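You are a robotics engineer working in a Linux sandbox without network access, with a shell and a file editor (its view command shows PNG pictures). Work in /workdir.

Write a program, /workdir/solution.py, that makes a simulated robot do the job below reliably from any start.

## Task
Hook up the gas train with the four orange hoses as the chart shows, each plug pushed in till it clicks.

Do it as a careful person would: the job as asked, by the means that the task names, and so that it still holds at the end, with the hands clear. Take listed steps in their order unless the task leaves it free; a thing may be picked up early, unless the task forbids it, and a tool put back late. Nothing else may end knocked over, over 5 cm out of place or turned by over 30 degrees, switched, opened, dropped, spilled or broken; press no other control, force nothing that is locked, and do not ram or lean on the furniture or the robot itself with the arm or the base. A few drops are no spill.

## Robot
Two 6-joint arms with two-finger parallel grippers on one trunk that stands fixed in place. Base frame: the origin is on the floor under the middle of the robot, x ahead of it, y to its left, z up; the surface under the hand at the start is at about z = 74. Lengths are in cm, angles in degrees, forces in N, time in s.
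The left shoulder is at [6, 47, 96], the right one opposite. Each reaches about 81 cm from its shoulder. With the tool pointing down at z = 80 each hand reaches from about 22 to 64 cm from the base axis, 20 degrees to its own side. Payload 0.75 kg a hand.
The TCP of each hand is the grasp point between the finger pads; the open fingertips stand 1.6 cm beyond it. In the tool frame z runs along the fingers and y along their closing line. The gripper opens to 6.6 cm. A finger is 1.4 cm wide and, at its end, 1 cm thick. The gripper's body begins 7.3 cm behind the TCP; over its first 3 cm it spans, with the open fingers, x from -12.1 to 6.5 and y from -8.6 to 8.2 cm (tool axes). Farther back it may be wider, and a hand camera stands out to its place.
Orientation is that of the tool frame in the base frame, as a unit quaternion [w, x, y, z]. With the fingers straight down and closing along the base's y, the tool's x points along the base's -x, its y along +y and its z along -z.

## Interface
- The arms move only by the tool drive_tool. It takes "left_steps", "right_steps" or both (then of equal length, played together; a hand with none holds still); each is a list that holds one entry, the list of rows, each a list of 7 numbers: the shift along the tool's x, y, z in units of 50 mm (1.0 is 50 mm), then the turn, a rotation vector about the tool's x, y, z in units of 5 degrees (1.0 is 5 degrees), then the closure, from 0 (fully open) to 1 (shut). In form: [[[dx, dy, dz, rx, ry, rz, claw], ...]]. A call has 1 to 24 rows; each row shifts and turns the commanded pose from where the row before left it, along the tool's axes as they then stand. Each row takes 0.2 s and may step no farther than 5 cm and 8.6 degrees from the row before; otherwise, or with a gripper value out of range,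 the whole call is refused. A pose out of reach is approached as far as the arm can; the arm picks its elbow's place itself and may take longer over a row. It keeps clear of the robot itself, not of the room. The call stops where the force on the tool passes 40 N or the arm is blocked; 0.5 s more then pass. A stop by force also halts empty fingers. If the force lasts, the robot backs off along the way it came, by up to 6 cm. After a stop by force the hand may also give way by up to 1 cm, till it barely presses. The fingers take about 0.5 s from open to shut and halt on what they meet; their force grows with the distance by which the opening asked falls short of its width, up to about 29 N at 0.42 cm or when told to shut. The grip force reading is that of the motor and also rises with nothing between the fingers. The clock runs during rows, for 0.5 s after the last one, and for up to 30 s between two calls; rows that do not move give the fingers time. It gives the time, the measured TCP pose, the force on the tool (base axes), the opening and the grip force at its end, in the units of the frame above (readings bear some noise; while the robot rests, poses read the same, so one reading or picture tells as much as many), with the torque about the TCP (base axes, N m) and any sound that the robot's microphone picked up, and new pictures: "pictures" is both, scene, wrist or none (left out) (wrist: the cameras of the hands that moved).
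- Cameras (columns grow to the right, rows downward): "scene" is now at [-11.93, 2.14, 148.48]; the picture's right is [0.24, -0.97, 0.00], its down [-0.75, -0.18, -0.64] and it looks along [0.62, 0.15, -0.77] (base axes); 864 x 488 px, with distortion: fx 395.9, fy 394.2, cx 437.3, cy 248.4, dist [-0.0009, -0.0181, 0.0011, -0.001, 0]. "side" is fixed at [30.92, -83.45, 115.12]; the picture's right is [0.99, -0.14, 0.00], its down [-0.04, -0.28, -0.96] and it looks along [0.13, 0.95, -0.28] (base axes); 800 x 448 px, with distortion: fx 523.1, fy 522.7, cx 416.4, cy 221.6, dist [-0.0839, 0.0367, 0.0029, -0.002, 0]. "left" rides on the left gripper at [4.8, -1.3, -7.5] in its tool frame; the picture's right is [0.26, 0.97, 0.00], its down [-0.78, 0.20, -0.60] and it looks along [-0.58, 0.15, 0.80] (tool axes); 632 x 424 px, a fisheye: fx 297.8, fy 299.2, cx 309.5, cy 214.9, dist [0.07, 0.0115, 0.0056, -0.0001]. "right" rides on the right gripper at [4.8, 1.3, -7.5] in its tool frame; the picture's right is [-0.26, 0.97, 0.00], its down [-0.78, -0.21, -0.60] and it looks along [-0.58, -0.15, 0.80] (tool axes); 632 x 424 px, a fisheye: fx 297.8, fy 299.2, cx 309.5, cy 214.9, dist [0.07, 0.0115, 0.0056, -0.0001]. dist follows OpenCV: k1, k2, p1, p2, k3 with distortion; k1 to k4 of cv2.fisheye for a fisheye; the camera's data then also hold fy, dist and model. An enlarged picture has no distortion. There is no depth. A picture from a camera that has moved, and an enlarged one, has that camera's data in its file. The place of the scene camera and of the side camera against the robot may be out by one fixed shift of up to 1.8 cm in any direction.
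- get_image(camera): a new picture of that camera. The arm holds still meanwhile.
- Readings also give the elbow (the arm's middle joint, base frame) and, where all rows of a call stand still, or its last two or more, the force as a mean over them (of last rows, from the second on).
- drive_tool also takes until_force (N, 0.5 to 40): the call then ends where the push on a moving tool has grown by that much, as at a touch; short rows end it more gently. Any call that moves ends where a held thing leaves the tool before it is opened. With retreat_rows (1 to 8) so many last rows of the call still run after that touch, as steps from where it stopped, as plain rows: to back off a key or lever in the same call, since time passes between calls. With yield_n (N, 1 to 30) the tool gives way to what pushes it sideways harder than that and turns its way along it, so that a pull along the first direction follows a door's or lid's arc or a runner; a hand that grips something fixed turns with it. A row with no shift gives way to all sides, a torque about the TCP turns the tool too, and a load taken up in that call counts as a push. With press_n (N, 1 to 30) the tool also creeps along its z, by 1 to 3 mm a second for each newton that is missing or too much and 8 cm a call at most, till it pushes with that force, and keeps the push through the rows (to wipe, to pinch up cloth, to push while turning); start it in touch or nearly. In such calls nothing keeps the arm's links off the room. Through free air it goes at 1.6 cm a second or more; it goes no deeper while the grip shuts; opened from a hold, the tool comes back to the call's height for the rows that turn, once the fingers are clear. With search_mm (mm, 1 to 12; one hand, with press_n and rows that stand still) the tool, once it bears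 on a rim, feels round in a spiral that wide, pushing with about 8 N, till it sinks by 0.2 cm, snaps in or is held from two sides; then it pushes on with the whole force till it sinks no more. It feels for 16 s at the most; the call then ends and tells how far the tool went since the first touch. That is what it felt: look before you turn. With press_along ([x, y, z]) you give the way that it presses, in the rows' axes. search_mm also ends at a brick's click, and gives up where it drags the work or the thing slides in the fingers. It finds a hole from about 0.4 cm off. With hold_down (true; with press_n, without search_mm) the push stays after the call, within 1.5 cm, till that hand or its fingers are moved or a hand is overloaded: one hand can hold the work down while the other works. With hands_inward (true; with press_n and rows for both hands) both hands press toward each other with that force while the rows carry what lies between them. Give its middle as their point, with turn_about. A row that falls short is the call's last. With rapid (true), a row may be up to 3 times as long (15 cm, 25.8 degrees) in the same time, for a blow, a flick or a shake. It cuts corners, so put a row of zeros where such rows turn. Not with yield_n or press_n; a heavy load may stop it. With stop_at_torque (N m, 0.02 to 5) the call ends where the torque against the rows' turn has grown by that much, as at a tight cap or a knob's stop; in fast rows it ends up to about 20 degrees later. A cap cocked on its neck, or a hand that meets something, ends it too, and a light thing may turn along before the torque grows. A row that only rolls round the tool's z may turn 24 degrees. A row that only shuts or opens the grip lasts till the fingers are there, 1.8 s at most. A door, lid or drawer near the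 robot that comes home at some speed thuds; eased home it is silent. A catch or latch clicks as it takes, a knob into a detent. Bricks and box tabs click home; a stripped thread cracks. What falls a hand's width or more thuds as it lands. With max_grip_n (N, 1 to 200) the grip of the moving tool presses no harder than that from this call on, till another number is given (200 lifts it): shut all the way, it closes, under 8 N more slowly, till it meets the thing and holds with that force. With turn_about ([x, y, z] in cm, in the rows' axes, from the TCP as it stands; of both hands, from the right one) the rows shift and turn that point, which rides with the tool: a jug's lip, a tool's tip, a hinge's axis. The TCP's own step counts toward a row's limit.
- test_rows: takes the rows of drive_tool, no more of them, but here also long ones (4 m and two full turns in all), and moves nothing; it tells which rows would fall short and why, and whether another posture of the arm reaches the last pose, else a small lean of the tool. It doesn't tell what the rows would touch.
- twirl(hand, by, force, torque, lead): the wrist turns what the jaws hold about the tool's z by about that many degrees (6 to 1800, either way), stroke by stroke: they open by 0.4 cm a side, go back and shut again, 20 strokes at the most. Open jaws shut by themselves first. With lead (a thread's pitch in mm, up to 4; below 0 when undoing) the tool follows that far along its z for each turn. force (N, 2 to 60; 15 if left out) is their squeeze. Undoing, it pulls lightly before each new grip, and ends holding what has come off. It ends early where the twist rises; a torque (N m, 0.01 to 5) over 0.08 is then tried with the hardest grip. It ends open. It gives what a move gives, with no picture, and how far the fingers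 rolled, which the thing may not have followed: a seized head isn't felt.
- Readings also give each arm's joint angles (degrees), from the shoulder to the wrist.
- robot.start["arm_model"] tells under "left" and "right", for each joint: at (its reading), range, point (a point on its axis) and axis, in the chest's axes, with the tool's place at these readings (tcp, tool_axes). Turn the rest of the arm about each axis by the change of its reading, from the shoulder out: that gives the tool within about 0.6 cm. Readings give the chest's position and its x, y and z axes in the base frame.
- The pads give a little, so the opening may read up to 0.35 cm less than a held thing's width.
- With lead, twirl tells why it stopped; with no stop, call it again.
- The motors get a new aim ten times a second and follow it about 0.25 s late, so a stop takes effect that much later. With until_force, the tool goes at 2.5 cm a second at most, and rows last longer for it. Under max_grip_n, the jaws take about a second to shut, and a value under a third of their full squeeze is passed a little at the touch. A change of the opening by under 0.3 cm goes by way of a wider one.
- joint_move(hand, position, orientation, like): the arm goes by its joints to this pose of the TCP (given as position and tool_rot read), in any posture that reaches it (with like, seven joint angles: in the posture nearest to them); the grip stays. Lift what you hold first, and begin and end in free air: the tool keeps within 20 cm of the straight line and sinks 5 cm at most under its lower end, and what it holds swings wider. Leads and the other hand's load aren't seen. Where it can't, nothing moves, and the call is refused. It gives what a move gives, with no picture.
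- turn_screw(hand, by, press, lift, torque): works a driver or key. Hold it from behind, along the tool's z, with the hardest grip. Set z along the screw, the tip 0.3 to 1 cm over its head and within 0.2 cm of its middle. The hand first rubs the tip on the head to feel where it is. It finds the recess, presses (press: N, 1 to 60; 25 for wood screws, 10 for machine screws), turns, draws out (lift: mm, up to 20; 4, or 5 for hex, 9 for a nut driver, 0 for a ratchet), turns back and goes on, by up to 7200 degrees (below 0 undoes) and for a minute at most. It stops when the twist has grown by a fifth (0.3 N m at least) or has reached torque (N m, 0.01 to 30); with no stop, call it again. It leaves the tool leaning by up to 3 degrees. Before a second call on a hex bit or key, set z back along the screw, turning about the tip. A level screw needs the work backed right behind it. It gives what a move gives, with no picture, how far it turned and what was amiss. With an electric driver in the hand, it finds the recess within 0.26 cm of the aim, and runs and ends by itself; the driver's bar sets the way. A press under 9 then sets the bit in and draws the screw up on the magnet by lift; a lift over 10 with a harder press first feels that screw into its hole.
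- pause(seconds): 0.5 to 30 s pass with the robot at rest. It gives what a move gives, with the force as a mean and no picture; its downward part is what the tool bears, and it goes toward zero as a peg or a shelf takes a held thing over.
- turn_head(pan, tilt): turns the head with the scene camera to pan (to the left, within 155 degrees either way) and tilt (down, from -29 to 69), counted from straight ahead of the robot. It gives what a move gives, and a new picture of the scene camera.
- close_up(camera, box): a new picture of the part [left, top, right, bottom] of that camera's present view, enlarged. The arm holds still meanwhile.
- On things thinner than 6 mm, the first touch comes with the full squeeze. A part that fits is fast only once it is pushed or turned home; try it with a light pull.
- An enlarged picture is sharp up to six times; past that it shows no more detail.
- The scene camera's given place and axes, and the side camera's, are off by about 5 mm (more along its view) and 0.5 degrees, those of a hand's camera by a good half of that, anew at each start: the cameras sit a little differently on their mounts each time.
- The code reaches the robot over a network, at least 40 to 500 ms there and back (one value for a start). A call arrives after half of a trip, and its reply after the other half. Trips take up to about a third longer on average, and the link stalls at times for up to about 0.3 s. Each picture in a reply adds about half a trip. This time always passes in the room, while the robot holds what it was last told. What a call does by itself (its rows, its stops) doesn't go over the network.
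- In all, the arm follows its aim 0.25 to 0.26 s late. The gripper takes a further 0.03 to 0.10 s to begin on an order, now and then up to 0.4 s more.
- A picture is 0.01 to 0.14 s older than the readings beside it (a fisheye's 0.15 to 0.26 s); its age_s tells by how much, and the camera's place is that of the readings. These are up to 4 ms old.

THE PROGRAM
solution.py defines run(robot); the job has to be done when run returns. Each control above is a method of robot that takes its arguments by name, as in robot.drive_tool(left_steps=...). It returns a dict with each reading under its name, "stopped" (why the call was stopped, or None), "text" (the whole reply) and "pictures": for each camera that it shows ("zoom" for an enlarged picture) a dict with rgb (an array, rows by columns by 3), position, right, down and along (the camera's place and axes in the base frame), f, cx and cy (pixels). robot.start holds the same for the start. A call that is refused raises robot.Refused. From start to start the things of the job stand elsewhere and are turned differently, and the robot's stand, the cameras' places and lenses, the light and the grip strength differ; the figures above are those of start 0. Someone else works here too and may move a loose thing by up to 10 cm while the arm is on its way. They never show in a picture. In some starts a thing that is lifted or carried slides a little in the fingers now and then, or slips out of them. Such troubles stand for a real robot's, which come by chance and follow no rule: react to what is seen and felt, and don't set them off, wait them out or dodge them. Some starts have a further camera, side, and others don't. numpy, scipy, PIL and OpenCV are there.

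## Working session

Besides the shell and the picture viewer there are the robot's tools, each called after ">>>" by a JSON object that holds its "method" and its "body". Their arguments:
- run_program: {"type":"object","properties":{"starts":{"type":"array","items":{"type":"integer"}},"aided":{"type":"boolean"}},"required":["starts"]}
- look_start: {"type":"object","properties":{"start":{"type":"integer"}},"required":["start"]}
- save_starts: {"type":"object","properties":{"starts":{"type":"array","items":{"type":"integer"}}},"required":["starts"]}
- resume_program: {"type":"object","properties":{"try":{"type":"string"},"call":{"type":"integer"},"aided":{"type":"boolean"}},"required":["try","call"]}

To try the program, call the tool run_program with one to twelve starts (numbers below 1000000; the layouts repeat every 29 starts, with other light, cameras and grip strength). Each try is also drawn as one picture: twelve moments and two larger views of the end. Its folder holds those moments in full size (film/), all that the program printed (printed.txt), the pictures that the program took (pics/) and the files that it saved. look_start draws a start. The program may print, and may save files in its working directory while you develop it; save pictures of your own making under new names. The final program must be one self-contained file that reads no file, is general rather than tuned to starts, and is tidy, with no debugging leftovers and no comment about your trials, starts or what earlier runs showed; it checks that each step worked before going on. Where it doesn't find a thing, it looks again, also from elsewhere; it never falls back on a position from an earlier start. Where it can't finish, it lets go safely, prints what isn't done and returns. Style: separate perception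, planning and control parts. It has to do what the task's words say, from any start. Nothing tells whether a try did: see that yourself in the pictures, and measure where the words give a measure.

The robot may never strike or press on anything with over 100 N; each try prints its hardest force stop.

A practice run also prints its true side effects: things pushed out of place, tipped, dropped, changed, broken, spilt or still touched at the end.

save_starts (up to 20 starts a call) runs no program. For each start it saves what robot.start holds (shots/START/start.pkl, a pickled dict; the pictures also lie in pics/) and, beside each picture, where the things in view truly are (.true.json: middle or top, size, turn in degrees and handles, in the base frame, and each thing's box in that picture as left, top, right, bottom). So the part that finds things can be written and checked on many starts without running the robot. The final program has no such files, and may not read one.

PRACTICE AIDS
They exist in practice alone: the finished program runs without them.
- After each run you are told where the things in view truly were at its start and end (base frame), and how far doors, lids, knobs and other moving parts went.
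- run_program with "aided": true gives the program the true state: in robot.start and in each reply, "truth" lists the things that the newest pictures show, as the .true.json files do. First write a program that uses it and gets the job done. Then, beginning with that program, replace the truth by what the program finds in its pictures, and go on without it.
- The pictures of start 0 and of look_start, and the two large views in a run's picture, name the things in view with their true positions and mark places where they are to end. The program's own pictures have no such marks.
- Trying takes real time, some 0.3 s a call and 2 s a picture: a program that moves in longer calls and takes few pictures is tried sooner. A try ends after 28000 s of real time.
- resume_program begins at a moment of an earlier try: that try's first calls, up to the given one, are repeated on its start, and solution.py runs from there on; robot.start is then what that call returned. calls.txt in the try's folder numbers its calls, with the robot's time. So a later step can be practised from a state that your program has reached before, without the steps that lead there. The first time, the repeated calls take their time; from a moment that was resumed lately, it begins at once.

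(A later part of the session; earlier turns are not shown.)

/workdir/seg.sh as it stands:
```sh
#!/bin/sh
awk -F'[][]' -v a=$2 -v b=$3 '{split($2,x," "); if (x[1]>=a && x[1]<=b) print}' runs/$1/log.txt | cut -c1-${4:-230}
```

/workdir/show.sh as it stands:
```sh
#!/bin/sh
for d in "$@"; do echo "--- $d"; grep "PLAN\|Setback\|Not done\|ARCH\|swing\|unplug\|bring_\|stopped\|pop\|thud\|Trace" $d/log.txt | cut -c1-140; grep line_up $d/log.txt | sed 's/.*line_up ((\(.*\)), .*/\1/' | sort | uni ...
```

>>> {"method": "run_program", "body": {"starts": [245,217,252,216,221,243,207,203,205,210,211,215]}}

```text
start 245: the program ran to its end; ended at 2038 s after 943 calls; force stops 0; side effects: none; picture: runs/040_start245/film.png
truly, at the start (base frame, cm): orange hose middle [43.5, 12.6, 74.4]; hose plug middle [42.1, 28.1, 74.7], turned -175.0 degrees; hose plug middle [44.9, -2.8, 74.7], turned -175.0 degrees; orange hose middle [40.8, 4.8, 74.4]; hose plug middle [41.1, 20.3, 74.7], turned 179.0 degrees; hose plug middle [40.5, -10.7, 74.7], turned 179.0 degrees; orange hose middle [33.9, 3.6, 74.4]; hose plug middle [31.1, 18.9, 74.7], turned -168.0 degrees; hose plug middle [36.5, -11.6, 74.7], turned -170.0 degrees; orange hose middle [31.3, -6.7, 74.4]; hose plug middle [26.7, 8.1, 74.7], turned -157.0 degrees; hose plug middle [33.7, -21.9, 74.7], turned -177.0 degrees
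truly, at the end (base frame, cm): orange hose middle [52.1, -15.0, 99.0]; hose plug middle [52.4, -11.0, 90.8], turned 10.0 degrees; hose plug middle [52.6, -20.0, 90.9], turned 119.0 degrees; orange hose middle [52.4, 10.5, 98.7]; hose plug middle [52.5, 17.0, 90.8], turned -118.0 degrees; hose plug middle [52.5, 5.0, 90.8], turned -12.0 degrees; orange hose middle [51.7, -3.2, 99.1]; hose plug middle [52.6, 1.1, 90.9], turned -15.0 degrees; hose plug middle [52.5, -7.0, 90.8], turned -119.0 degrees; orange hose middle [48.8, 21.9, 84.7]; hose plug middle [42.8, 32.4, 75.7], turned 30.0 degrees; hose plug middle [56.0, 9.4, 87.7], turned 30.0 degrees; ampoule case middle [38.5, 47.0, 74.9], turned -10.0 degrees; brown mailer right inner wall middle [39.7, 56.4, 74.1], turned to 0.0 degrees (shut 90.0, open 0.0); brown mailer right wall top middle [39.7, 59.5, 74.1], turned to 0.0 degrees (shut 90.0, open 0.0); brown mailer right front ear middle [31.6, 63.7, 74.1], turned to -0.0 degrees (shut 90.0, open 0.0)
truly, parts that move: brown mailer right inner wall turns from 90 (shut) to 0 (open) degrees: 0 at the start, 0 to 0 on the way, 0 at the end; brown mailer right wall top turns from 90 (shut) to 0 (open) degrees: 0 at the start, 0 to 0 on the way, 0 at the end; brown mailer right front ear turns from 90 (shut) to 0 (open) degrees: -0 at the start, -0 to -0 on the way, -0 at the end; brown mailer right outer wall turns from 90 (shut) to 0 (open) degrees: -0 at the start, -0 to -0 on the way, -0 at the end
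[256] Setback: stopped in row 2 (left hand): the held thing left the tool; the commanded pose is
[718] Setback: the hose is no longer where it lay
[731] Setback: the hose is no longer where it lay
[744] Setback: the hose is no longer where it lay
[757] Setback: the hose is no longer where it lay
[770] Setback: the hose is no longer where it lay
[783] Setback: the hose is no longer where it lay
[796] Setback: the hose is no longer where it lay
[809] Setback: the hose is no longer where it lay
[822] Setback: the hose is no longer where it lay
[835] Setback: the hose is no longer where it lay
[848] Setback: the hose is no longer where it lay
[861] Setback: the hose is no longer where it lay
[874] Setback: the hose is no longer where it lay
[887] Setback: the hose is no longer where it lay
[900] Setback: the hose is no longer where it lay
[913] Setback: the hose is no longer where it lay
[926] Setback: the hose is no longer where it lay
[939] Setback: the hose is no longer where it lay
[943] Not done: the blue port of the gas in is not joined to the white port of the trap.

start 217: the program ran to its end; ended at 964 s after 436 calls; force stops 0; side effects: none; picture: runs/040_start217/film.png
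truly, at the start (base frame, cm): orange hose middle [43.5, -4.2, 74.4]; hose plug middle [43.0, 11.3, 74.7], turned -178.0 degrees; hose plug middle [44.0, -19.7, 74.7], turned -178.0 degrees; orange hose middle [40.4, 6.3, 74.4]; hose plug middle [42.3, 21.7, 74.7], turned 173.0 degrees; hose plug middle [38.6, -9.1, 74.7], turned 173.0 degrees; orange hose middle [36.7, -3.9, 74.4]; hose plug middle [37.8, 11.6, 74.7], turned 172.0 degrees; hose plug middle [37.5, -19.3, 74.7], turned -174.0 degrees; orange hose middle [33.3, -21.1, 74.4]; hose plug middle [29.5, -6.1, 74.7], turned -167.0 degrees; hose plug middle [37.4, -36.0, 74.7], turned -166.0 degrees; ampoule case middle [38.5, 37.0, 74.9], turned -10.0 degrees; new cartridge middle [60.0, -60.0, 77.0], turned -90.0 degrees
truly, at the end (base frame, cm): orange hose middle [52.3, -13.1, 99.0]; hose plug middle [52.5, -9.0, 90.8], turned 69.0 degrees; hose plug middle [52.6, -17.1, 90.9], turned 62.0 degrees; orange hose middle [52.0, 0.7, 98.7]; hose plug middle [52.5, 7.0, 90.8], turned -116.0 degrees; hose plug middle [52.4, -5.0, 90.8], turned -38.0 degrees; orange hose middle [52.3, 9.8, 98.7]; hose plug middle [52.5, 16.0, 90.8], turned 60.0 degrees; hose plug middle [52.6, 3.0, 90.8], turned 131.0 degrees; orange hose middle [52.0, -25.6, 99.0]; hose plug middle [52.5, -21.0, 90.8], turned 99.0 degrees; hose plug middle [52.6, -30.0, 90.8], turned -2.0 degrees; ampoule case middle [38.5, 37.0, 74.9], turned -10.0 degrees; brown mailer right front ear middle [31.6, 53.6, 74.1], turned to -0.0 degrees (shut 90.0, open 0.0); brown mailer right inner wall middle [39.8, 46.3, 74.1], turned to 0.0 degrees (shut 90.0, open 0.0); brown mailer right wall top middle [39.8, 49.5, 74.1], turned to 0.0 degrees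 (shut 90.0, open 0.0)
truly, parts that move: brown mailer right front ear turns from 90 (shut) to 0 (open) degrees: -0 at the start, -0 to -0 on the way, -0 at the end; brown mailer right inner wall turns from 90 (shut) to 0 (open) degrees: 0 at the start, 0 to 0 on the way, 0 at the end; brown mailer right wall top turns from 90 (shut) to 0 (open) degrees: 0 at the start, 0 to 0 on the way, 0 at the end; brown mailer right back ear turns from 90 (shut) to 0 (open) degrees: 0 at the start, 0 to 0 on the way, 0 at the end; brown mailer right outer wall turns from 90 (shut) to 0 (open) degrees: -0 at the start, -0 to -0 on the way, -0 at the end

start 252: the program ran to its end; ended at 993 s after 418 calls; force stops 0; side effects: none; picture: runs/040_start252/film.png
truly, at the start (base frame, cm): orange hose middle [40.7, 12.8, 74.4]; hose plug middle [40.2, 28.3, 74.7], turned 179.0 degrees; hose plug middle [41.9, -2.7, 74.7], turned -175.0 degrees; orange hose middle [37.3, 1.2, 74.4]; hose plug middle [35.8, 16.6, 74.7], turned -174.0 degrees; hose plug middle [39.0, -14.2, 74.7], turned -174.0 degrees; orange hose middle [32.3, 12.9, 74.4]; hose plug middle [32.5, 28.4, 74.7], turned 179.0 degrees; hose plug middle [32.2, -2.6, 74.7], turned 179.0 degrees; orange hose middle [25.9, -9.6, 74.4]; hose plug middle [24.9, 5.8, 74.7], turned -176.0 degrees; hose plug middle [26.9, -25.1, 74.7], turned -176.0 degrees
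truly, at the end (base frame, cm): orange hose middle [46.7, 19.8, 98.7]; hose plug middle [47.5, 13.0, 90.9], turned -77.0 degrees; hose plug middle [47.5, 26.0, 90.8], turned -176.0 degrees; orange hose middle [47.3, -2.6, 99.1]; hose plug middle [47.5, 1.1, 90.8], turned 63.0 degrees; hose plug middle [47.5, -7.1, 90.8], turned -17.0 degrees; orange hose middle [47.9, 12.0, 98.7]; hose plug middle [47.5, 17.0, 90.8], turned 16.0 degrees; hose plug middle [47.5, 5.0, 90.8], turned 118.0 degrees; orange hose middle [46.9, -16.0, 99.1]; hose plug middle [47.5, -11.0, 90.9], turned 76.0 degrees; hose plug middle [47.6, -20.1, 90.8], turned -4.0 degrees; ampoule case middle [33.5, 47.0, 74.9], turned -10.0 degrees; brown mailer right inner wall middle [34.7, 56.3, 74.1], turned to 0.0 degrees (shut 90.0, open 0.0); brown mailer right wall top middle [34.7, 59.5, 74.1], turned to 0.0 degrees (shut 90.0, open 0.0); brown mailer right front ear middle [26.6, 63.6, 74.1], turned to -0.0 degrees (shut 90.0, open 0.0)
truly, parts that move: brown mailer right inner wall turns from 90 (shut) to 0 (open) degrees: 0 at the start, 0 to 0 on the way, 0 at the end; brown mailer right wall top turns from 90 (shut) to 0 (open) degrees: 0 at the start, 0 to 0 on the way, 0 at the end; brown mailer right front ear turns from 90 (shut) to 0 (open) degrees: -0 at the start, -0 to -0 on the way, -0 at the end

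start 216: the program ran to its end; ended at 877 s after 414 calls; force stops 0; side effects: none; picture: runs/040_start216/film.png
truly, at the start (base frame, cm): orange hose middle [43.5, 12.6, 74.4]; hose plug middle [42.1, 28.0, 74.7], turned -175.0 degrees; hose plug middle [44.9, -2.8, 74.7], turned -175.0 degrees; orange hose middle [40.8, 4.8, 74.4]; hose plug middle [41.1, 20.3, 74.7], turned 179.0 degrees; hose plug middle [40.5, -10.7, 74.7], turned 179.0 degrees; orange hose middle [33.9, 3.6, 74.4]; hose plug middle [31.1, 18.9, 74.7], turned -169.0 degrees; hose plug middle [36.5, -11.6, 74.7], turned -170.0 degrees; orange hose middle [31.3, -6.7, 74.4]; hose plug middle [26.7, 8.0, 74.7], turned -158.0 degrees; hose plug middle [33.7, -21.9, 74.7], turned -177.0 degrees; ampoule case middle [38.5, 47.0, 74.9], turned -10.0 degrees
truly, at the end (base frame, cm): orange hose middle [52.1, -15.3, 98.9]; hose plug middle [52.4, -11.0, 90.8], turned 58.0 degrees; hose plug middle [52.6, -20.0, 90.8], turned 117.0 degrees; orange hose middle [52.2, 19.3, 98.6]; hose plug middle [52.5, 26.0, 90.8], turned -98.0 degrees; hose plug middle [52.5, 13.0, 90.8], turned -22.0 degrees; orange hose middle [52.2, 10.7, 98.8]; hose plug middle [52.5, 17.0, 90.9], turned -4.0 degrees; hose plug middle [52.5, 5.0, 90.8], turned -71.0 degrees; orange hose middle [52.4, -3.6, 98.9]; hose plug middle [52.5, 1.0, 90.8], turned -117.0 degrees; hose plug middle [52.5, -7.0, 90.8], turned -26.0 degrees; ampoule case middle [38.5, 47.0, 74.9], turned -10.0 degrees; brown mailer right inner wall middle [39.8, 56.3, 74.1], turned to 0.0 degrees (shut 90.0, open 0.0); brown mailer right wall top middle [39.8, 59.5, 74.1], turned to 0.0 degrees (shut 90.0, open 0.0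); brown mailer right front ear middle [31.6, 63.6, 74.1], turned to -0.0 degrees (shut 90.0, open 0.0)
truly, parts that move: brown mailer right inner wall turns from 90 (shut) to 0 (open) degrees: 0 at the start, 0 to 0 on the way, 0 at the end; brown mailer right wall top turns from 90 (shut) to 0 (open) degrees: 0 at the start, 0 to 0 on the way, 0 at the end; brown mailer right front ear turns from 90 (shut) to 0 (open) degrees: -0 at the start, -0 to -0 on the way, -0 at the end; brown mailer right outer wall turns from 90 (shut) to 0 (open) degrees: -0 at the start, -0 to -0 on the way, -0 at the end

start 221: the program ran to its end; ended at 1241 s after 477 calls; force stops 0; side effects: none; picture: runs/040_start221/film.png
truly, at the start (base frame, cm): orange hose middle [44.8, 11.0, 74.4]; hose plug middle [44.5, 26.5, 74.7], turned -179.0 degrees; hose plug middle [45.0, -4.5, 74.7], turned -179.0 degrees; orange hose middle [36.7, 10.4, 74.4]; hose plug middle [33.1, 25.5, 74.7], turned -166.0 degrees; hose plug middle [40.4, -4.7, 74.7], turned -166.0 degrees; orange hose middle [38.3, -11.7, 74.4]; hose plug middle [36.3, 3.7, 74.7], turned -172.0 degrees; hose plug middle [40.4, -27.1, 74.7], turned -172.0 degrees; orange hose middle [28.7, -7.7, 74.4]; hose plug middle [29.0, 7.8, 74.7], turned 179.0 degrees; hose plug middle [28.4, -23.2, 74.7], turned 179.0 degrees; ampoule case middle [38.5, 47.0, 74.9], turned -10.0 degrees
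truly, at the end (base frame, cm): orange hose middle [51.7, 19.5, 98.6]; hose plug middle [52.5, 26.0, 90.9], turned -54.0 degrees; hose plug middle [52.5, 13.0, 90.8], turned -64.0 degrees; orange hose middle [51.9, -15.5, 99.1]; hose plug middle [52.4, -11.0, 90.8], turned 84.0 degrees; hose plug middle [52.5, -20.0, 91.0], turned 8.0 degrees; orange hose middle [52.3, 10.9, 98.8]; hose plug middle [52.6, 17.0, 90.8], turned 1.0 degrees; hose plug middle [52.4, 5.0, 90.8], turned -86.0 degrees; orange hose middle [52.3, -3.7, 98.9]; hose plug middle [52.5, 1.0, 90.8], turned -114.0 degrees; hose plug middle [52.5, -7.0, 90.8], turned 0.0 degrees; ampoule case middle [38.5, 47.0, 74.9], turned -10.0 degrees; brown mailer right inner wall middle [39.8, 56.3, 74.1], turned to 0.0 degrees (shut 90.0, open 0.0); brown mailer right wall top middle [39.8, 59.5, 74.1], turned to 0.0 degrees (shut 90.0, open 0.0); brown mailer right front ear middle [31.6, 63.6, 74.1], turned to -0.0 degrees (shut 90.0, open 0.0)
truly, parts that move: brown mailer right inner wall turns from 90 (shut) to 0 (open) degrees: 0 at the start, 0 to 0 on the way, 0 at the end; brown mailer right wall top turns from 90 (shut) to 0 (open) degrees: 0 at the start, 0 to 0 on the way, 0 at the end; brown mailer right front ear turns from 90 (shut) to 0 (open) degrees: -0 at the start, -0 to -0 on the way, -0 at the end
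[347] Setback: the fingers did not close on one hose

start 243: the program ran to its end; ended at 966 s after 424 calls; force stops 0; side effects: none; picture: runs/040_start243/film.png
truly, at the start (base frame, cm): orange hose middle [44.9, 7.1, 74.4]; hose plug middle [44.7, 22.6, 74.7], turned -179.0 degrees; hose plug middle [45.2, -8.4, 74.7], turned -179.0 degrees; orange hose middle [40.8, -1.0, 74.4]; hose plug middle [40.0, 14.5, 74.7], turned -177.0 degrees; hose plug middle [41.6, -16.4, 74.7], turned -177.0 degrees; orange hose middle [36.0, 10.6, 74.4]; hose plug middle [35.5, 26.1, 74.7], turned -178.0 degrees; hose plug middle [36.5, -4.9, 74.7], turned -178.0 degrees; orange hose middle [30.4, 3.6, 74.4]; hose plug middle [32.9, 18.9, 74.7], turned 171.0 degrees; hose plug middle [28.1, -11.7, 74.7], turned 171.0 degrees; ampoule case middle [38.5, 47.0, 74.9], turned -10.0 degrees
truly, at the end (base frame, cm): orange hose middle [51.9, 18.9, 98.7]; hose plug middle [52.5, 26.0, 90.8], turned 37.0 degrees; hose plug middle [52.5, 12.9, 90.8], turned -96.0 degrees; orange hose middle [52.4, 10.5, 98.7]; hose plug middle [52.5, 17.0, 90.8], turned -98.0 degrees; hose plug middle [52.5, 5.0, 90.8], turned -10.0 degrees; orange hose middle [52.1, -15.2, 98.9]; hose plug middle [52.5, -11.0, 90.8], turned 50.0 degrees; hose plug middle [52.6, -20.0, 90.8], turned 121.0 degrees; orange hose middle [52.1, -2.9, 99.0]; hose plug middle [52.4, 1.0, 90.8], turned 48.0 degrees; hose plug middle [52.5, -7.0, 90.8], turned -1.0 degrees; ampoule case middle [38.5, 47.0, 74.9], turned -10.0 degrees; brown mailer right inner wall middle [39.8, 56.3, 74.1], turned to 0.0 degrees (shut 90.0, open 0.0); brown mailer right wall top middle [39.8, 59.5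, 74.1], turned to 0.0 degrees (shut 90.0, open 0.0); brown mailer right front ear middle [31.6, 63.6, 74.1], turned to -0.0 degrees (shut 90.0, open 0.0)
truly, parts that move: brown mailer right inner wall turns from 90 (shut) to 0 (open) degrees: 0 at the start, 0 to 0 on the way, 0 at the end; brown mailer right wall top turns from 90 (shut) to 0 (open) degrees: 0 at the start, 0 to 0 on the way, 0 at the end; brown mailer right front ear turns from 90 (shut) to 0 (open) degrees: -0 at the start, -0 to -0 on the way, -0 at the end

start 207: the program ran to its end; ended at 940 s after 414 calls; force stops 0; side effects: none; picture: runs/040_start207/film.png
truly, at the start (base frame, cm): orange hose middle [44.4, 10.8, 74.4]; hose plug middle [44.8, 26.3, 74.7], turned 178.0 degrees; hose plug middle [44.0, -4.7, 74.7], turned 178.0 degrees; orange hose middle [40.2, -1.4, 74.4]; hose plug middle [40.9, 14.1, 74.7], turned 178.0 degrees; hose plug middle [39.4, -16.9, 74.7], turned 177.0 degrees; orange hose middle [39.3, 6.9, 74.7]; hose plug middle [38.2, 22.4, 74.7], turned -179.0 degrees; hose plug middle [41.9, -8.3, 74.8], turned -166.0 degrees; orange hose middle [32.2, -2.8, 74.4]; hose plug middle [32.3, 12.7, 74.7], turned 180.0 degrees; hose plug middle [32.4, -18.3, 74.7], turned -179.0 degrees
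truly, at the end (base frame, cm): orange hose middle [52.1, 19.2, 98.7]; hose plug middle [52.5, 26.0, 90.8], turned 2.0 degrees; hose plug middle [52.5, 13.0, 90.8], turned -86.0 degrees; orange hose middle [52.3, 10.5, 98.8]; hose plug middle [52.5, 17.0, 90.9], turned -112.0 degrees; hose plug middle [52.4, 5.0, 90.8], turned 4.0 degrees; orange hose middle [52.2, -14.7, 98.9]; hose plug middle [52.4, -11.0, 90.8], turned -7.0 degrees; hose plug middle [52.5, -20.0, 90.8], turned 115.0 degrees; orange hose middle [52.5, -3.8, 98.9]; hose plug middle [52.5, 1.0, 90.8], turned -106.0 degrees; hose plug middle [52.5, -7.0, 90.8], turned 18.0 degrees; ampoule case middle [38.5, 47.0, 74.9], turned -10.0 degrees; brown mailer right inner wall middle [39.8, 56.3, 74.1], turned to 0.0 degrees (shut 90.0, open 0.0); brown mailer right wall top middle [39.8, 59.5, 74.1], turned to 0.0 degrees (shut 90.0, open 0.0); brown mailer right front ear middle [31.6, 63.6, 74.1], turned to -0.0 degrees (shut 90.0, open 0.0)
truly, parts that move: brown mailer right inner wall turns from 90 (shut) to 0 (open) degrees: 0 at the start, 0 to 0 on the way, 0 at the end; brown mailer right wall top turns from 90 (shut) to 0 (open) degrees: 0 at the start, 0 to 0 on the way, 0 at the end; brown mailer right front ear turns from 90 (shut) to 0 (open) degrees: -0 at the start, -0 to -0 on the way, -0 at the end

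start 203: the program ran to its end; ended at 909 s after 391 calls; force stops 0; side effects: none; picture: runs/040_start203/film.png
truly, at the start (base frame, cm): orange hose middle [45.3, 0.4, 74.4]; hose plug middle [45.4, 15.9, 74.7], turned 180.0 degrees; hose plug middle [45.3, -15.1, 74.7], turned 180.0 degrees; orange hose middle [42.2, -7.0, 74.4]; hose plug middle [39.5, 8.3, 74.7], turned -170.0 degrees; hose plug middle [44.9, -22.3, 74.7], turned -170.0 degrees; orange hose middle [29.7, 0.0, 74.4]; hose plug middle [26.2, 15.1, 74.7], turned -170.0 degrees; hose plug middle [34.7, -14.5, 74.7], turned -157.0 degrees; orange hose middle [32.3, -9.3, 74.8]; hose plug middle [38.8, 4.8, 75.3], turned 158.0 degrees; hose plug middle [26.6, -23.7, 74.9], turned 159.0 degrees
truly, at the end (base frame, cm): orange hose middle [52.2, -20.8, 99.1]; hose plug middle [52.5, -16.0, 90.8], turned 123.0 degrees; hose plug middle [52.5, -25.0, 90.8], turned -67.0 degrees; orange hose middle [51.6, 14.7, 98.7]; hose plug middle [52.4, 21.0, 90.9], turned 61.0 degrees; hose plug middle [52.5, 8.0, 90.8], turned -11.0 degrees; orange hose middle [52.4, 6.7, 98.7]; hose plug middle [52.5, 12.0, 90.8], turned 0.0 degrees; hose plug middle [52.5, 0.0, 90.9], turned 130.0 degrees; orange hose middle [51.8, -7.6, 99.1]; hose plug middle [52.4, -4.0, 90.8], turned 79.0 degrees; hose plug middle [52.5, -12.1, 90.8], turned -19.0 degrees; ampoule case middle [38.5, 42.0, 74.9], turned -10.0 degrees; brown mailer right inner wall middle [39.8, 51.3, 74.1], turned to 0.0 degrees (shut 90.0, open 0.0); brown mailer right front ear middle [31.6, 58.6, 74.1], turned to -0.0 degrees (shut 90.0, open 0.0); brown mailer right wall top middle [39.8, 54.5, 74.1], turned to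 0.0 degrees (shut 90.0, open 0.0)
truly, parts that move: brown mailer right inner wall turns from 90 (shut) to 0 (open) degrees: 0 at the start, 0 to 0 on the way, 0 at the end; brown mailer right front ear turns from 90 (shut) to 0 (open) degrees: -0 at the start, -0 to -0 on the way, -0 at the end; brown mailer right wall top turns from 90 (shut) to 0 (open) degrees: 0 at the start, 0 to 0 on the way, 0 at the end; brown mailer right outer wall turns from 90 (shut) to 0 (open) degrees: -0 at the start, -0 to -0 on the way, -0 at the end

start 205: the program ran to its end; ended at 1056 s after 466 calls; force stops 0; side effects: none; picture: runs/040_start205/film.png
truly, at the start (base frame, cm): orange hose middle [35.3, -11.5, 74.7]; hose plug middle [37.3, 3.8, 74.8], turned 175.0 degrees; hose plug middle [32.8, -26.8, 74.8], turned 170.0 degrees; orange hose middle [30.0, -3.1, 74.9]; hose plug middle [31.3, 12.3, 74.8], turned 177.0 degrees; hose plug middle [27.4, -18.3, 74.8], turned 162.0 degrees; orange hose middle [34.6, -21.3, 74.4]; hose plug middle [28.8, -6.9, 74.7], turned -157.0 degrees; hose plug middle [40.2, -35.7, 74.7], turned -159.0 degrees; orange hose middle [28.1, -14.2, 74.4]; hose plug middle [25.8, 1.1, 74.7], turned -171.0 degrees; hose plug middle [30.5, -29.5, 74.7], turned -171.0 degrees; ampoule case middle [33.5, 37.0, 74.9], turned -10.0 degrees
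truly, at the end (base frame, cm): orange hose middle [47.3, -24.7, 98.9]; hose plug middle [47.5, -21.0, 90.8], turned 60.0 degrees; hose plug middle [47.6, -30.0, 91.0], turned 109.0 degrees; orange hose middle [47.6, 9.7, 98.7]; hose plug middle [47.5, 16.0, 90.8], turned 58.0 degrees; hose plug middle [47.5, 3.0, 90.8], turned 16.0 degrees; orange hose middle [46.2, 1.1, 98.7]; hose plug middle [47.5, -5.0, 90.8], turned -59.0 degrees; hose plug middle [47.5, 7.0, 90.8], turned -138.0 degrees; orange hose middle [47.0, -12.6, 99.1]; hose plug middle [47.5, -9.0, 90.8], turned 96.0 degrees; hose plug middle [47.5, -17.0, 90.8], turned -22.0 degrees; ampoule case middle [33.5, 37.0, 74.9], turned -10.0 degrees; brown mailer right inner wall middle [34.7, 46.3, 74.1], turned to 0.0 degrees (shut 90.0, open 0.0); brown mailer right wall top middle [34.7, 49.5, 74.1], turned to 0.0 degrees (shut 90.0, open 0.0); brown mailer right front ear middle [26.6, 53.6, 74.1], turned to -0.0 degrees (shut 90.0, open 0.0)
truly, parts that move: brown mailer right inner wall turns from 90 (shut) to 0 (open) degrees: 0 at the start, 0 to 0 on the way, 0 at the end; brown mailer right wall top turns from 90 (shut) to 0 (open) degrees: 0 at the start, 0 to 0 on the way, 0 at the end; brown mailer right front ear turns from 90 (shut) to 0 (open) degrees: -0 at the start, -0 to -0 on the way, -0 at the end; brown mailer right outer wall turns from 90 (shut) to 0 (open) degrees: -0 at the start, -0 to -0 on the way, -0 at the end

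start 210: the program ran to its end; ended at 968 s after 390 calls; force stops 0; side effects: none; picture: runs/040_start210/film.png
truly, at the start (base frame, cm): orange hose middle [44.1, 8.2, 74.4]; hose plug middle [43.0, 23.6, 74.7], turned -176.0 degrees; hose plug middle [45.2, -7.3, 74.7], turned -176.0 degrees; orange hose middle [38.7, 7.4, 74.4]; hose plug middle [37.4, 22.9, 74.7], turned -172.0 degrees; hose plug middle [38.4, -8.0, 74.7], turned 175.0 degrees; orange hose middle [32.1, 0.7, 74.7]; hose plug middle [35.2, 15.9, 74.8], turned 168.0 degrees; hose plug middle [29.4, -14.5, 74.8], turned 170.0 degrees; orange hose middle [31.4, -5.2, 74.4]; hose plug middle [22.4, 7.4, 73.9], turned -144.0 degrees; hose plug middle [40.5, -17.8, 74.7], turned -143.0 degrees
truly, at the end (base frame, cm): orange hose middle [52.1, -15.3, 98.9]; hose plug middle [52.4, -11.0, 90.8], turned 47.0 degrees; hose plug middle [52.5, -20.0, 90.8], turned 90.0 degrees; orange hose middle [52.0, -3.4, 98.9]; hose plug middle [52.5, 1.0, 90.8], turned -111.0 degrees; hose plug middle [52.4, -7.0, 90.8], turned -44.0 degrees; orange hose middle [52.2, 10.6, 98.9]; hose plug middle [52.5, 17.0, 90.9], turned 12.0 degrees; hose plug middle [52.5, 5.0, 90.8], turned -89.0 degrees; orange hose middle [52.3, 19.3, 98.7]; hose plug middle [52.5, 26.0, 90.8], turned -91.0 degrees; hose plug middle [52.5, 13.0, 90.8], turned -18.0 degrees; ampoule case middle [38.5, 47.0, 74.9], turned -10.0 degrees; brown mailer right inner wall middle [39.8, 56.3, 74.1], turned to 0.0 degrees (shut 90.0, open 0.0); brown mailer right wall top middle [39.8, 59.5, 74.1], turned to 0.0 degrees (shut 90.0, open 0.0); brown mailer right front ear middle [31.6, 63.6, 74.1], turned to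 -0.0 degrees (shut 90.0, open 0.0)
truly, parts that move: brown mailer right inner wall turns from 90 (shut) to 0 (open) degrees: 0 at the start, 0 to 0 on the way, 0 at the end; brown mailer right wall top turns from 90 (shut) to 0 (open) degrees: 0 at the start, 0 to 0 on the way, 0 at the end; brown mailer right front ear turns from 90 (shut) to 0 (open) degrees: -0 at the start, -0 to -0 on the way, -0 at the end

start 211: the program ran to its end; ended at 919 s after 428 calls; force stops 0; side effects: none; picture: runs/040_start211/film.png
truly, at the start (base frame, cm): orange hose middle [43.6, 6.8, 74.7]; hose plug middle [44.9, 22.2, 74.8], turned 177.0 degrees; hose plug middle [41.9, -8.6, 74.8], turned 174.0 degrees; orange hose middle [43.2, -6.3, 74.4]; hose plug middle [41.1, 9.1, 74.7], turned -172.0 degrees; hose plug middle [45.0, -21.7, 74.7], turned -175.0 degrees; orange hose middle [39.6, 0.9, 74.4]; hose plug middle [39.5, 16.4, 74.7], turned 175.0 degrees; hose plug middle [41.8, -14.3, 74.7], turned -168.0 degrees; orange hose middle [31.2, -6.7, 74.4]; hose plug middle [29.8, 8.7, 74.7], turned -174.0 degrees; hose plug middle [32.6, -22.1, 74.7], turned -175.0 degrees; ampoule case middle [38.5, 42.0, 74.9], turned -10.0 degrees
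truly, at the end (base frame, cm): orange hose middle [52.3, -7.2, 98.9]; hose plug middle [52.5, -4.0, 90.8], turned 8.0 degrees; hose plug middle [52.6, -12.1, 90.8], turned 121.0 degrees; orange hose middle [51.9, -20.3, 99.1]; hose plug middle [52.4, -16.0, 90.9], turned 64.0 degrees; hose plug middle [52.5, -25.0, 90.9], turned 0.0 degrees; orange hose middle [51.8, 14.2, 98.6]; hose plug middle [52.5, 21.0, 90.8], turned -5.0 degrees; hose plug middle [52.5, 8.0, 90.8], turned -47.0 degrees; orange hose middle [52.4, 6.1, 98.8]; hose plug middle [52.5, 12.0, 90.8], turned 88.0 degrees; hose plug middle [52.5, 0.0, 90.9], turned 3.0 degrees; ampoule case middle [38.5, 42.0, 74.9], turned -10.0 degrees; brown mailer right inner wall middle [39.8, 51.3, 74.1], turned to 0.0 degrees (shut 90.0, open 0.0); brown mailer right front ear middle [31.6, 58.6, 74.1], turned to -0.0 degrees (shut 90.0, open 0.0); brown mailer right wall top middle [39.8, 54.5, 74.1], turned to 0.0 degrees (shut 90.0, open 0.0)
truly, parts that move: brown mailer right inner wall turns from 90 (shut) to 0 (open) degrees: 0 at the start, 0 to 0 on the way, 0 at the end; brown mailer right front ear turns from 90 (shut) to 0 (open) degrees: -0 at the start, -0 to -0 on the way, -0 at the end; brown mailer right wall top turns from 90 (shut) to 0 (open) degrees: 0 at the start, 0 to 0 on the way, 0 at the end; brown mailer right outer wall turns from 90 (shut) to 0 (open) degrees: -0 at the start, -0 to -0 on the way, -0 at the end
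[28] The hanging plug was missed.

start 215: the program ran to its end; ended at 1194 s after 477 calls; force stops 0; side effects: none; picture: runs/040_start215/film.png
truly, at the start (base frame, cm): orange hose middle [32.9, 8.3, 74.4]; hose plug middle [31.2, 23.7, 74.7], turned -174.0 degrees; hose plug middle [34.6, -7.1, 74.7], turned -174.0 degrees; orange hose middle [30.0, -2.0, 74.4]; hose plug middle [31.6, 13.4, 74.7], turned 174.0 degrees; hose plug middle [28.4, -17.4, 74.7], turned 174.0 degrees; orange hose middle [23.9, 3.8, 74.4]; hose plug middle [24.0, 19.3, 74.7], turned 180.0 degrees; hose plug middle [23.8, -11.7, 74.7], turned 180.0 degrees; orange hose middle [20.4, -4.5, 74.4]; hose plug middle [22.4, 10.9, 74.7], turned 173.0 degrees; hose plug middle [18.5, -19.8, 74.7], turned 173.0 degrees
truly, at the end (base frame, cm): orange hose middle [42.3, 14.8, 98.7]; hose plug middle [42.4, 21.0, 90.8], turned 26.0 degrees; hose plug middle [42.5, 8.0, 90.8], turned 77.0 degrees; orange hose middle [42.0, 6.2, 98.8]; hose plug middle [42.4, 12.0, 90.8], turned 104.0 degrees; hose plug middle [42.5, 0.0, 90.8], turned 10.0 degrees; orange hose middle [42.4, -7.2, 98.9]; hose plug middle [42.4, -4.0, 90.8], turned 13.0 degrees; hose plug middle [42.5, -12.0, 90.8], turned 88.0 degrees; orange hose middle [42.7, -20.3, 99.0]; hose plug middle [42.5, -15.9, 90.8], turned -54.0 degrees; hose plug middle [42.5, -25.0, 90.8], turned -177.0 degrees; ampoule case middle [28.5, 42.0, 74.9], turned -10.0 degrees; brown mailer right inner wall middle [29.8, 51.3, 74.1], turned to 0.0 degrees (shut 90.0, open 0.0); brown mailer right wall top middle [29.8, 54.5, 74.1], turned to 0.0 degrees (shut 90.0, open 0.0); brown mailer right outer wall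 middle [29.8, 57.7, 74.1], turned to -0.0 degrees (shut 90.0, open 0.0)
truly, parts that move: brown mailer right inner wall turns from 90 (shut) to 0 (open) degrees: 0 at the start, 0 to 0 on the way, 0 at the end; brown mailer right wall top turns from 90 (shut) to 0 (open) degrees: 0 at the start, 0 to 0 on the way, 0 at the end; brown mailer right outer wall turns from 90 (shut) to 0 (open) degrees: -0 at the start, -0 to -0 on the way, -0 at the end
```

```bash
cd /workdir; ./show.sh runs/040_start245 | head -60; ./seg.sh 040_start245 236 275 200
```

```text
--- runs/040_start245
[  3     5s] PLAN (4, 5) left heading -10 arch -132.0 pinch [35.77 -5.11 74.37] long 23.5 hd 112 tip 0 lean 0 open 2.8 cpu 3.5
[ 70   154s] ARCH -99
[ 70   154s] == swing_forward [4, 'left', 15, -25]
[ 89   199s] ARCH -108
[ 89   199s] == swing_forward [4, 'left', 20, -25]
[112   258s] ARCH -159
[146   330s] PLAN (1, 3) left heading -5 arch -130.0 pinch [ 31.88 -15.18  74.37] long 23.5 hd 89 tip 0 lean 0 open 2.8 cpu 3.2
[200   445s] ARCH -168
[256   556s]     l [49.49  6.2  89.12] F[-2  2  2] w0.03 q[ 53  35  84 -58  38  84] ['stopped in row 2 (left hand): the held thing left the 
[256   556s] Setback: stopped in row 2 (left hand): the held thing left the tool; the commanded pose is now the measured one
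[262   566s] ARCH 9
[262   566s] == swing_forward [1, 'left', -15, 55]
[283   620s] ARCH 9
[283   620s] == swing_forward [1, 'left', -15, 55]
[304   673s] ARCH 12
[304   673s] == swing_forward [1, 'left', -15, 55]
[325   730s] ARCH 15
[325   730s] == swing_forward [1, 'left', -15, 55]
[350   798s] ARCH 12
[350   798s] == swing_forward [1, 'left', -15, 55]
[373   860s] ARCH 9
[373   860s] == swing_forward [1, 'left', -15, 55]
[396   921s] ARCH 6
[396   921s] == swing_forward [1, 'left', -15, 55]
[417   977s] ARCH 9
[417   977s] == swing_forward [1, 'left', -15, 55]
[441  1040s] ARCH 12
[441  1040s] == swing_forward [1, 'left', -15, 55]
[465  1104s] ARCH 15
[465  1104s] == swing_forward [1, 'left', -15, 55]
[491  1171s] ARCH 15
[491  1171s] == swing_forward [1, 'left', -15, 55]
[511  1225s]     l [46.56 13.19 92.88] F[-3  8  1] w2.75 q[ 60  52  61 -70  99 139] ['heard: pop']
[515  1234s] PLAN (1, 3) left heading -5 arch -130.0 pinch [39.28 -2.97 74.37] long 22.5 hd 83 tip 0 lean -8 open 2.8 cpu 3.0
[578  1381s] ARCH -156
[618  1477s] PLAN (6, 7) right heading 0 arch 125.0 pinch [41.16 24.11 74.37] long 24.5 hd -73 tip 0 lean 13 open 2.8 cpu 3.0
[678  1603s] ARCH 150
[711  1679s] PLAN (0, 2) right heading 35 arch 132.0 pinch [45.16 32.6  74.37] long 25.5 hd -13 tip 0 lean -8 open 1.9 cpu 1.5
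[718  1691s] Setback: the hose is no longer where it lay
[724  1699s] PLAN (0, 2) right heading 35 arch 132.0 pinch [45.23 32.62 74.37] long 25.5 hd -15 tip 15 lean -13 open 1.9 cpu 1.4
[731  1711s] Setback: the hose is no longer where it lay
[737  1719s] PLAN (0, 2) right heading 35 arch 132.0 pinch [47.15 32.17 74.37] long 23.5 hd -9 tip 15 lean -20 open 1.9 cpu 1.4
[744  1731s] Setback: the hose is no longer where it lay
[750  1739s] PLAN (0, 2) right heading 35 arch 132.0 pinch [45.21 32.65 74.37] long 25.5 hd -12 tip 0 lean -8 open 1.9 cpu 1.5
[757  1752s] Setback: the hose is no longer where it lay
[763  1759s] PLAN (0, 2) right heading 35 arch 132.0 pinch [47.16 32.22 74.37] long 23.5 hd -7 tip 15 lean -13 open 1.9 cpu 1.3
[770  1771s] Setback: the hose is no longer where it lay
[776  1779s] PLAN (0, 2) right heading 35 arch 132.0 pinch [45.19 32.51 74.37] long 25.5 hd -17 tip 15 lean -20 open 1.9 cpu 1.3
[783  1791s] Setback: the hose is no longer where it lay
[789  1799s] PLAN (0, 2) right heading 35 arch 132.0 pinch [49.18 32.16 74.37] long 21.5 hd -2 tip 15 lean -8 open 1.9 cpu 1.3
[796  1811s] Setback: the hose is no longer where it lay
[802  1818s] PLAN (0, 2) right heading 35 arch 132.0 pinch [47.15 32.18 74.37] long 23.5 hd -8 tip 0 lean -13 open 1.9 cpu 1.3
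[809  1830s] Setback: the hose is no longer where it lay
[815  1838s] PLAN (0, 2) right heading 35 arch 132.0 pinch [45.21 32.59 74.37] long 25.5 hd -16 tip 15 lean -20 open 1.9 cpu 1.3
[822  1850s] Setback: the hose is no longer where it lay
[828  1858s] PLAN (0, 2) right heading 35 arch 132.0 pinch [47.2  32.26 74.37] long 23.5 hd -4 tip 15 lean 0 open 1.9 cpu 1.3
[835  1870s] Setback: the hose is no longer where it lay
[841  1878s] PLAN (0, 2) right heading 35 arch 132.0 pinch [49.17 32.14 74.37] long 21.5 hd 0 tip 15 lean -26 open 1.9 cpu 1.2
[848  1890s] Setback: the hose is no longer where it lay
[236   525s]     l [50.37  5.77 93.31] F[-5  6  0] w1.36 q[ 53  32  84 -61  38  84] 
[237   525s] PlugFinder locate [51.23  5.42 92.92] [-0.01 -0.02 -1.  ] s0.55 d[ 0.03 -0.03  0.07] 
[237   525s] PortFinder locate [51.16  5.41 89.89] [0.07 0.04 1.  ] s0.62 d[ 0.08 -0.03 -0.07] 
[237   525s] sight nose(ahead,left,up) [-0.01 -0.06  0.54] tilt [1. 1.] held [ 0.43  0.17 -0.33] [6. 1.]
[237   525s] line_up ((0.0, 0.0), np.float64(0.5435728220248068))
[237   525s] == push_home [np.float64(0.5435728220248068)]
[238   529s]     l [50.39  5.65 92.62] F[-4  3  0] w1.36 q[ 53  32  84 -61  37  84] 
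[239   530s]     l [50.41  5.65 92.57] F[-2  2  5] w1.36 q[ 53  33  84 -61  37  84] 
[240   531s]     l [50.42  5.64 92.57] F[-1  0  7] w1.36 q[ 53  33  84 -61  37  84] 
[241   533s]     l [50.37  5.79 92.57] F[-1  1 -3] w1.36 q[ 53  32  83 -60  38  83] 
[242   535s]     l [50.37  5.77 93.95] F[-4  4  0] w1.36 q[ 53  31  84 -60  38  84] 
[243   535s] PlugFinder locate [51.19  5.41 93.53] [ 0.01 -0.04 -1.  ] s0.59 d[-0.02 -0.03  0.01] 
[243   535s] PortFinder locate [51.    5.39 89.93] [0.01 0.04 1.  ] s0.66 d[-0.12 -0.03 -0.  ] 
[243   535s] sight nose(ahead,left,up) [ 0.04 -0.09  1.19] tilt [2. 1.] held [ 0.43  0.18 -0.33] [7. 1.]
[244   540s]     l [50.51  5.91 93.11] F[-5  6  0] w1.36 q[ 53  32  84 -60  38  83] 
[245   540s] PlugFinder locate [51.3   5.6  92.72] [ 0.   -0.02 -1.  ] s0.58 d[-0.04  0.02  0.05] 
[245   540s] PortFinder locate [51.15  5.45 89.88] [0.07 0.04 1.  ] s0.62 d[ 0.07  0.03 -0.04] 
[245   540s] sight nose(ahead,left,up) [0.16 0.13 0.38] tilt [2. 1.] held [ 0.42  0.17 -0.34] [7. 1.]
[245   540s] line_up ((0.22, 0.15), np.float64(0.37678647988435976))
[245   540s] == push_home [np.float64(0.37678647988435976)]
[246   544s]     l [50.51  5.93 92.53] F[-5  4  1] w1.36 q[ 53  33  83 -60  38  84] 
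[247   546s]     l [50.51  5.84 92.33] F[-2  2  3] w1.36 q[ 53  33  83 -60  38  84] 
[248   547s]     l [50.53  5.83 92.19] F[-2  0  5] w1.36 q[ 53  33  83 -60  38  84] 
[249   548s]     l [50.48  5.83 91.97] F[ 0 -1  8] w1.36 q[ 53  33  83 -60  38  83] 
[250   549s]     l [50.41  5.82 91.89] F[-2  1  8] w1.36 q[ 53  33  83 -60  38  83] 
[251   550s]     l [50.39  5.81 91.85] F[-1  0 11] w1.36 q[ 53  33  83 -59  38  84] 
[252   551s]     l [50.37  5.81 91.8 ] F[-1 -1 14] w1.36 q[ 53  33  83 -59  38  83] 
[253   552s]     l [50.3   5.89 91.38] F[-2  1 13] w1.37 q[ 53  34  83 -59  38  83] 
[254   553s]     l [50.22  5.88 91.04] F[-2 -2 14] w1.4 q[ 53  34  83 -59  38  84] 
[255   554s]     l [50.22  5.9  90.83] F[ 3 -6 15] w1.38 q[ 53  34  83 -59  38  84] 
[256   556s]     l [49.49  6.2  89.12] F[-2  2  2] w0.03 q[ 53  35  84 -58  38  84] ['stopped in row 2 (left hand): the held thing left the tool; the commanded pose is now the measured one']
[256   556s] Setback: stopped in row 2 (left hand): the held thing left the tool; the commanded pose is now the measured one
[256   556s] == recover [1]
[257   558s]     l [49.67  7.2  89.18] F[-14  13   9] w2.32 q[ 53  35  85 -57  40  83] 
[258   559s]     l [44.69  7.   93.2 ] F[ 4 -6 -2] w2.7 q[ 58  26  92 -57  43  84] 
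[259   564s]     l [ 28.2   42.97 103.73] F[ 3 -2  1] w2.7 q[ 10 -26 119   1  86   9] 
[260   565s]     l [ 27.82  43.12 103.67] F[-2  1  0] w2.7 q[ 10 -26 119   0  87  10] 
[262   566s] OPEN [0, 2, 6, 7]
[262   566s] == finish_link [1, 3]
[262   566s] ARCH 9
[262   566s] == swing_forward [1, 'left', -15, 55]
[263   574s]     l [43.15 20.07 95.49] F[1 1 2] w2.7 q[  48    4  127 -100   29  120] 
[264   576s]     l [44.19 19.44 94.03] F[-4  2  2] w2.7 q[  47    8  126 -104   28  123] 
[265   576s] PlugFinder find [51.32 17.95 90.63] [-0.05 -0.07 -1.  ] s0.49 d[ 0.25  0.34 -0.12] 
[265   576s] == take_plug [-15]
[266   581s]     l [47.23 19.31 93.62] F[-4  3  2] w2.7 q[  42   11  122 -111   22  131] 
[267   581s] PlugFinder find [51.28 17.94 90.85] [-0.05 -0.05 -1.  ] s0.51 d[-0.04 -0.    0.22] 
[268   586s]     l [50.8  18.07 91.4 ] F[-4  3  2] w2.7 q[  40   19  114 -115   21  133] 
[269   586s] PlugFinder find [51.38 17.97 90.87] [-0.03 -0.04 -1.  ] s0.49 d[0.09 0.02 0.02] 
[270   591s]     l [50.97 18.2  91.47] F[-6  4  2] w1.49 q[  40   19  114 -115   21  133] 
[271   594s]     l [50.81 17.93 91.4 ] F[-5  4  1] w1.4 q[ 44  21 109 -92  31 120] 
[272   596s]     l [50.69 17.6  91.32] F[-3  3  0] w1.39 q[ 48  25 103 -79  43 115] 
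[273   598s]     l [50.67 17.25 91.23] F[-3  2  0] w1.39 q[ 50  30  94 -70  54 113] 
[274   601s]     l [50.79 16.88 91.15] F[-3  4  0] w1.39 q[ 51  35  84 -62  66 112] 
[275   603s]     l [50.95 16.56 91.13] F[-3  5 -1] w1.39 q[ 52  42  71 -57  78 112] 
```

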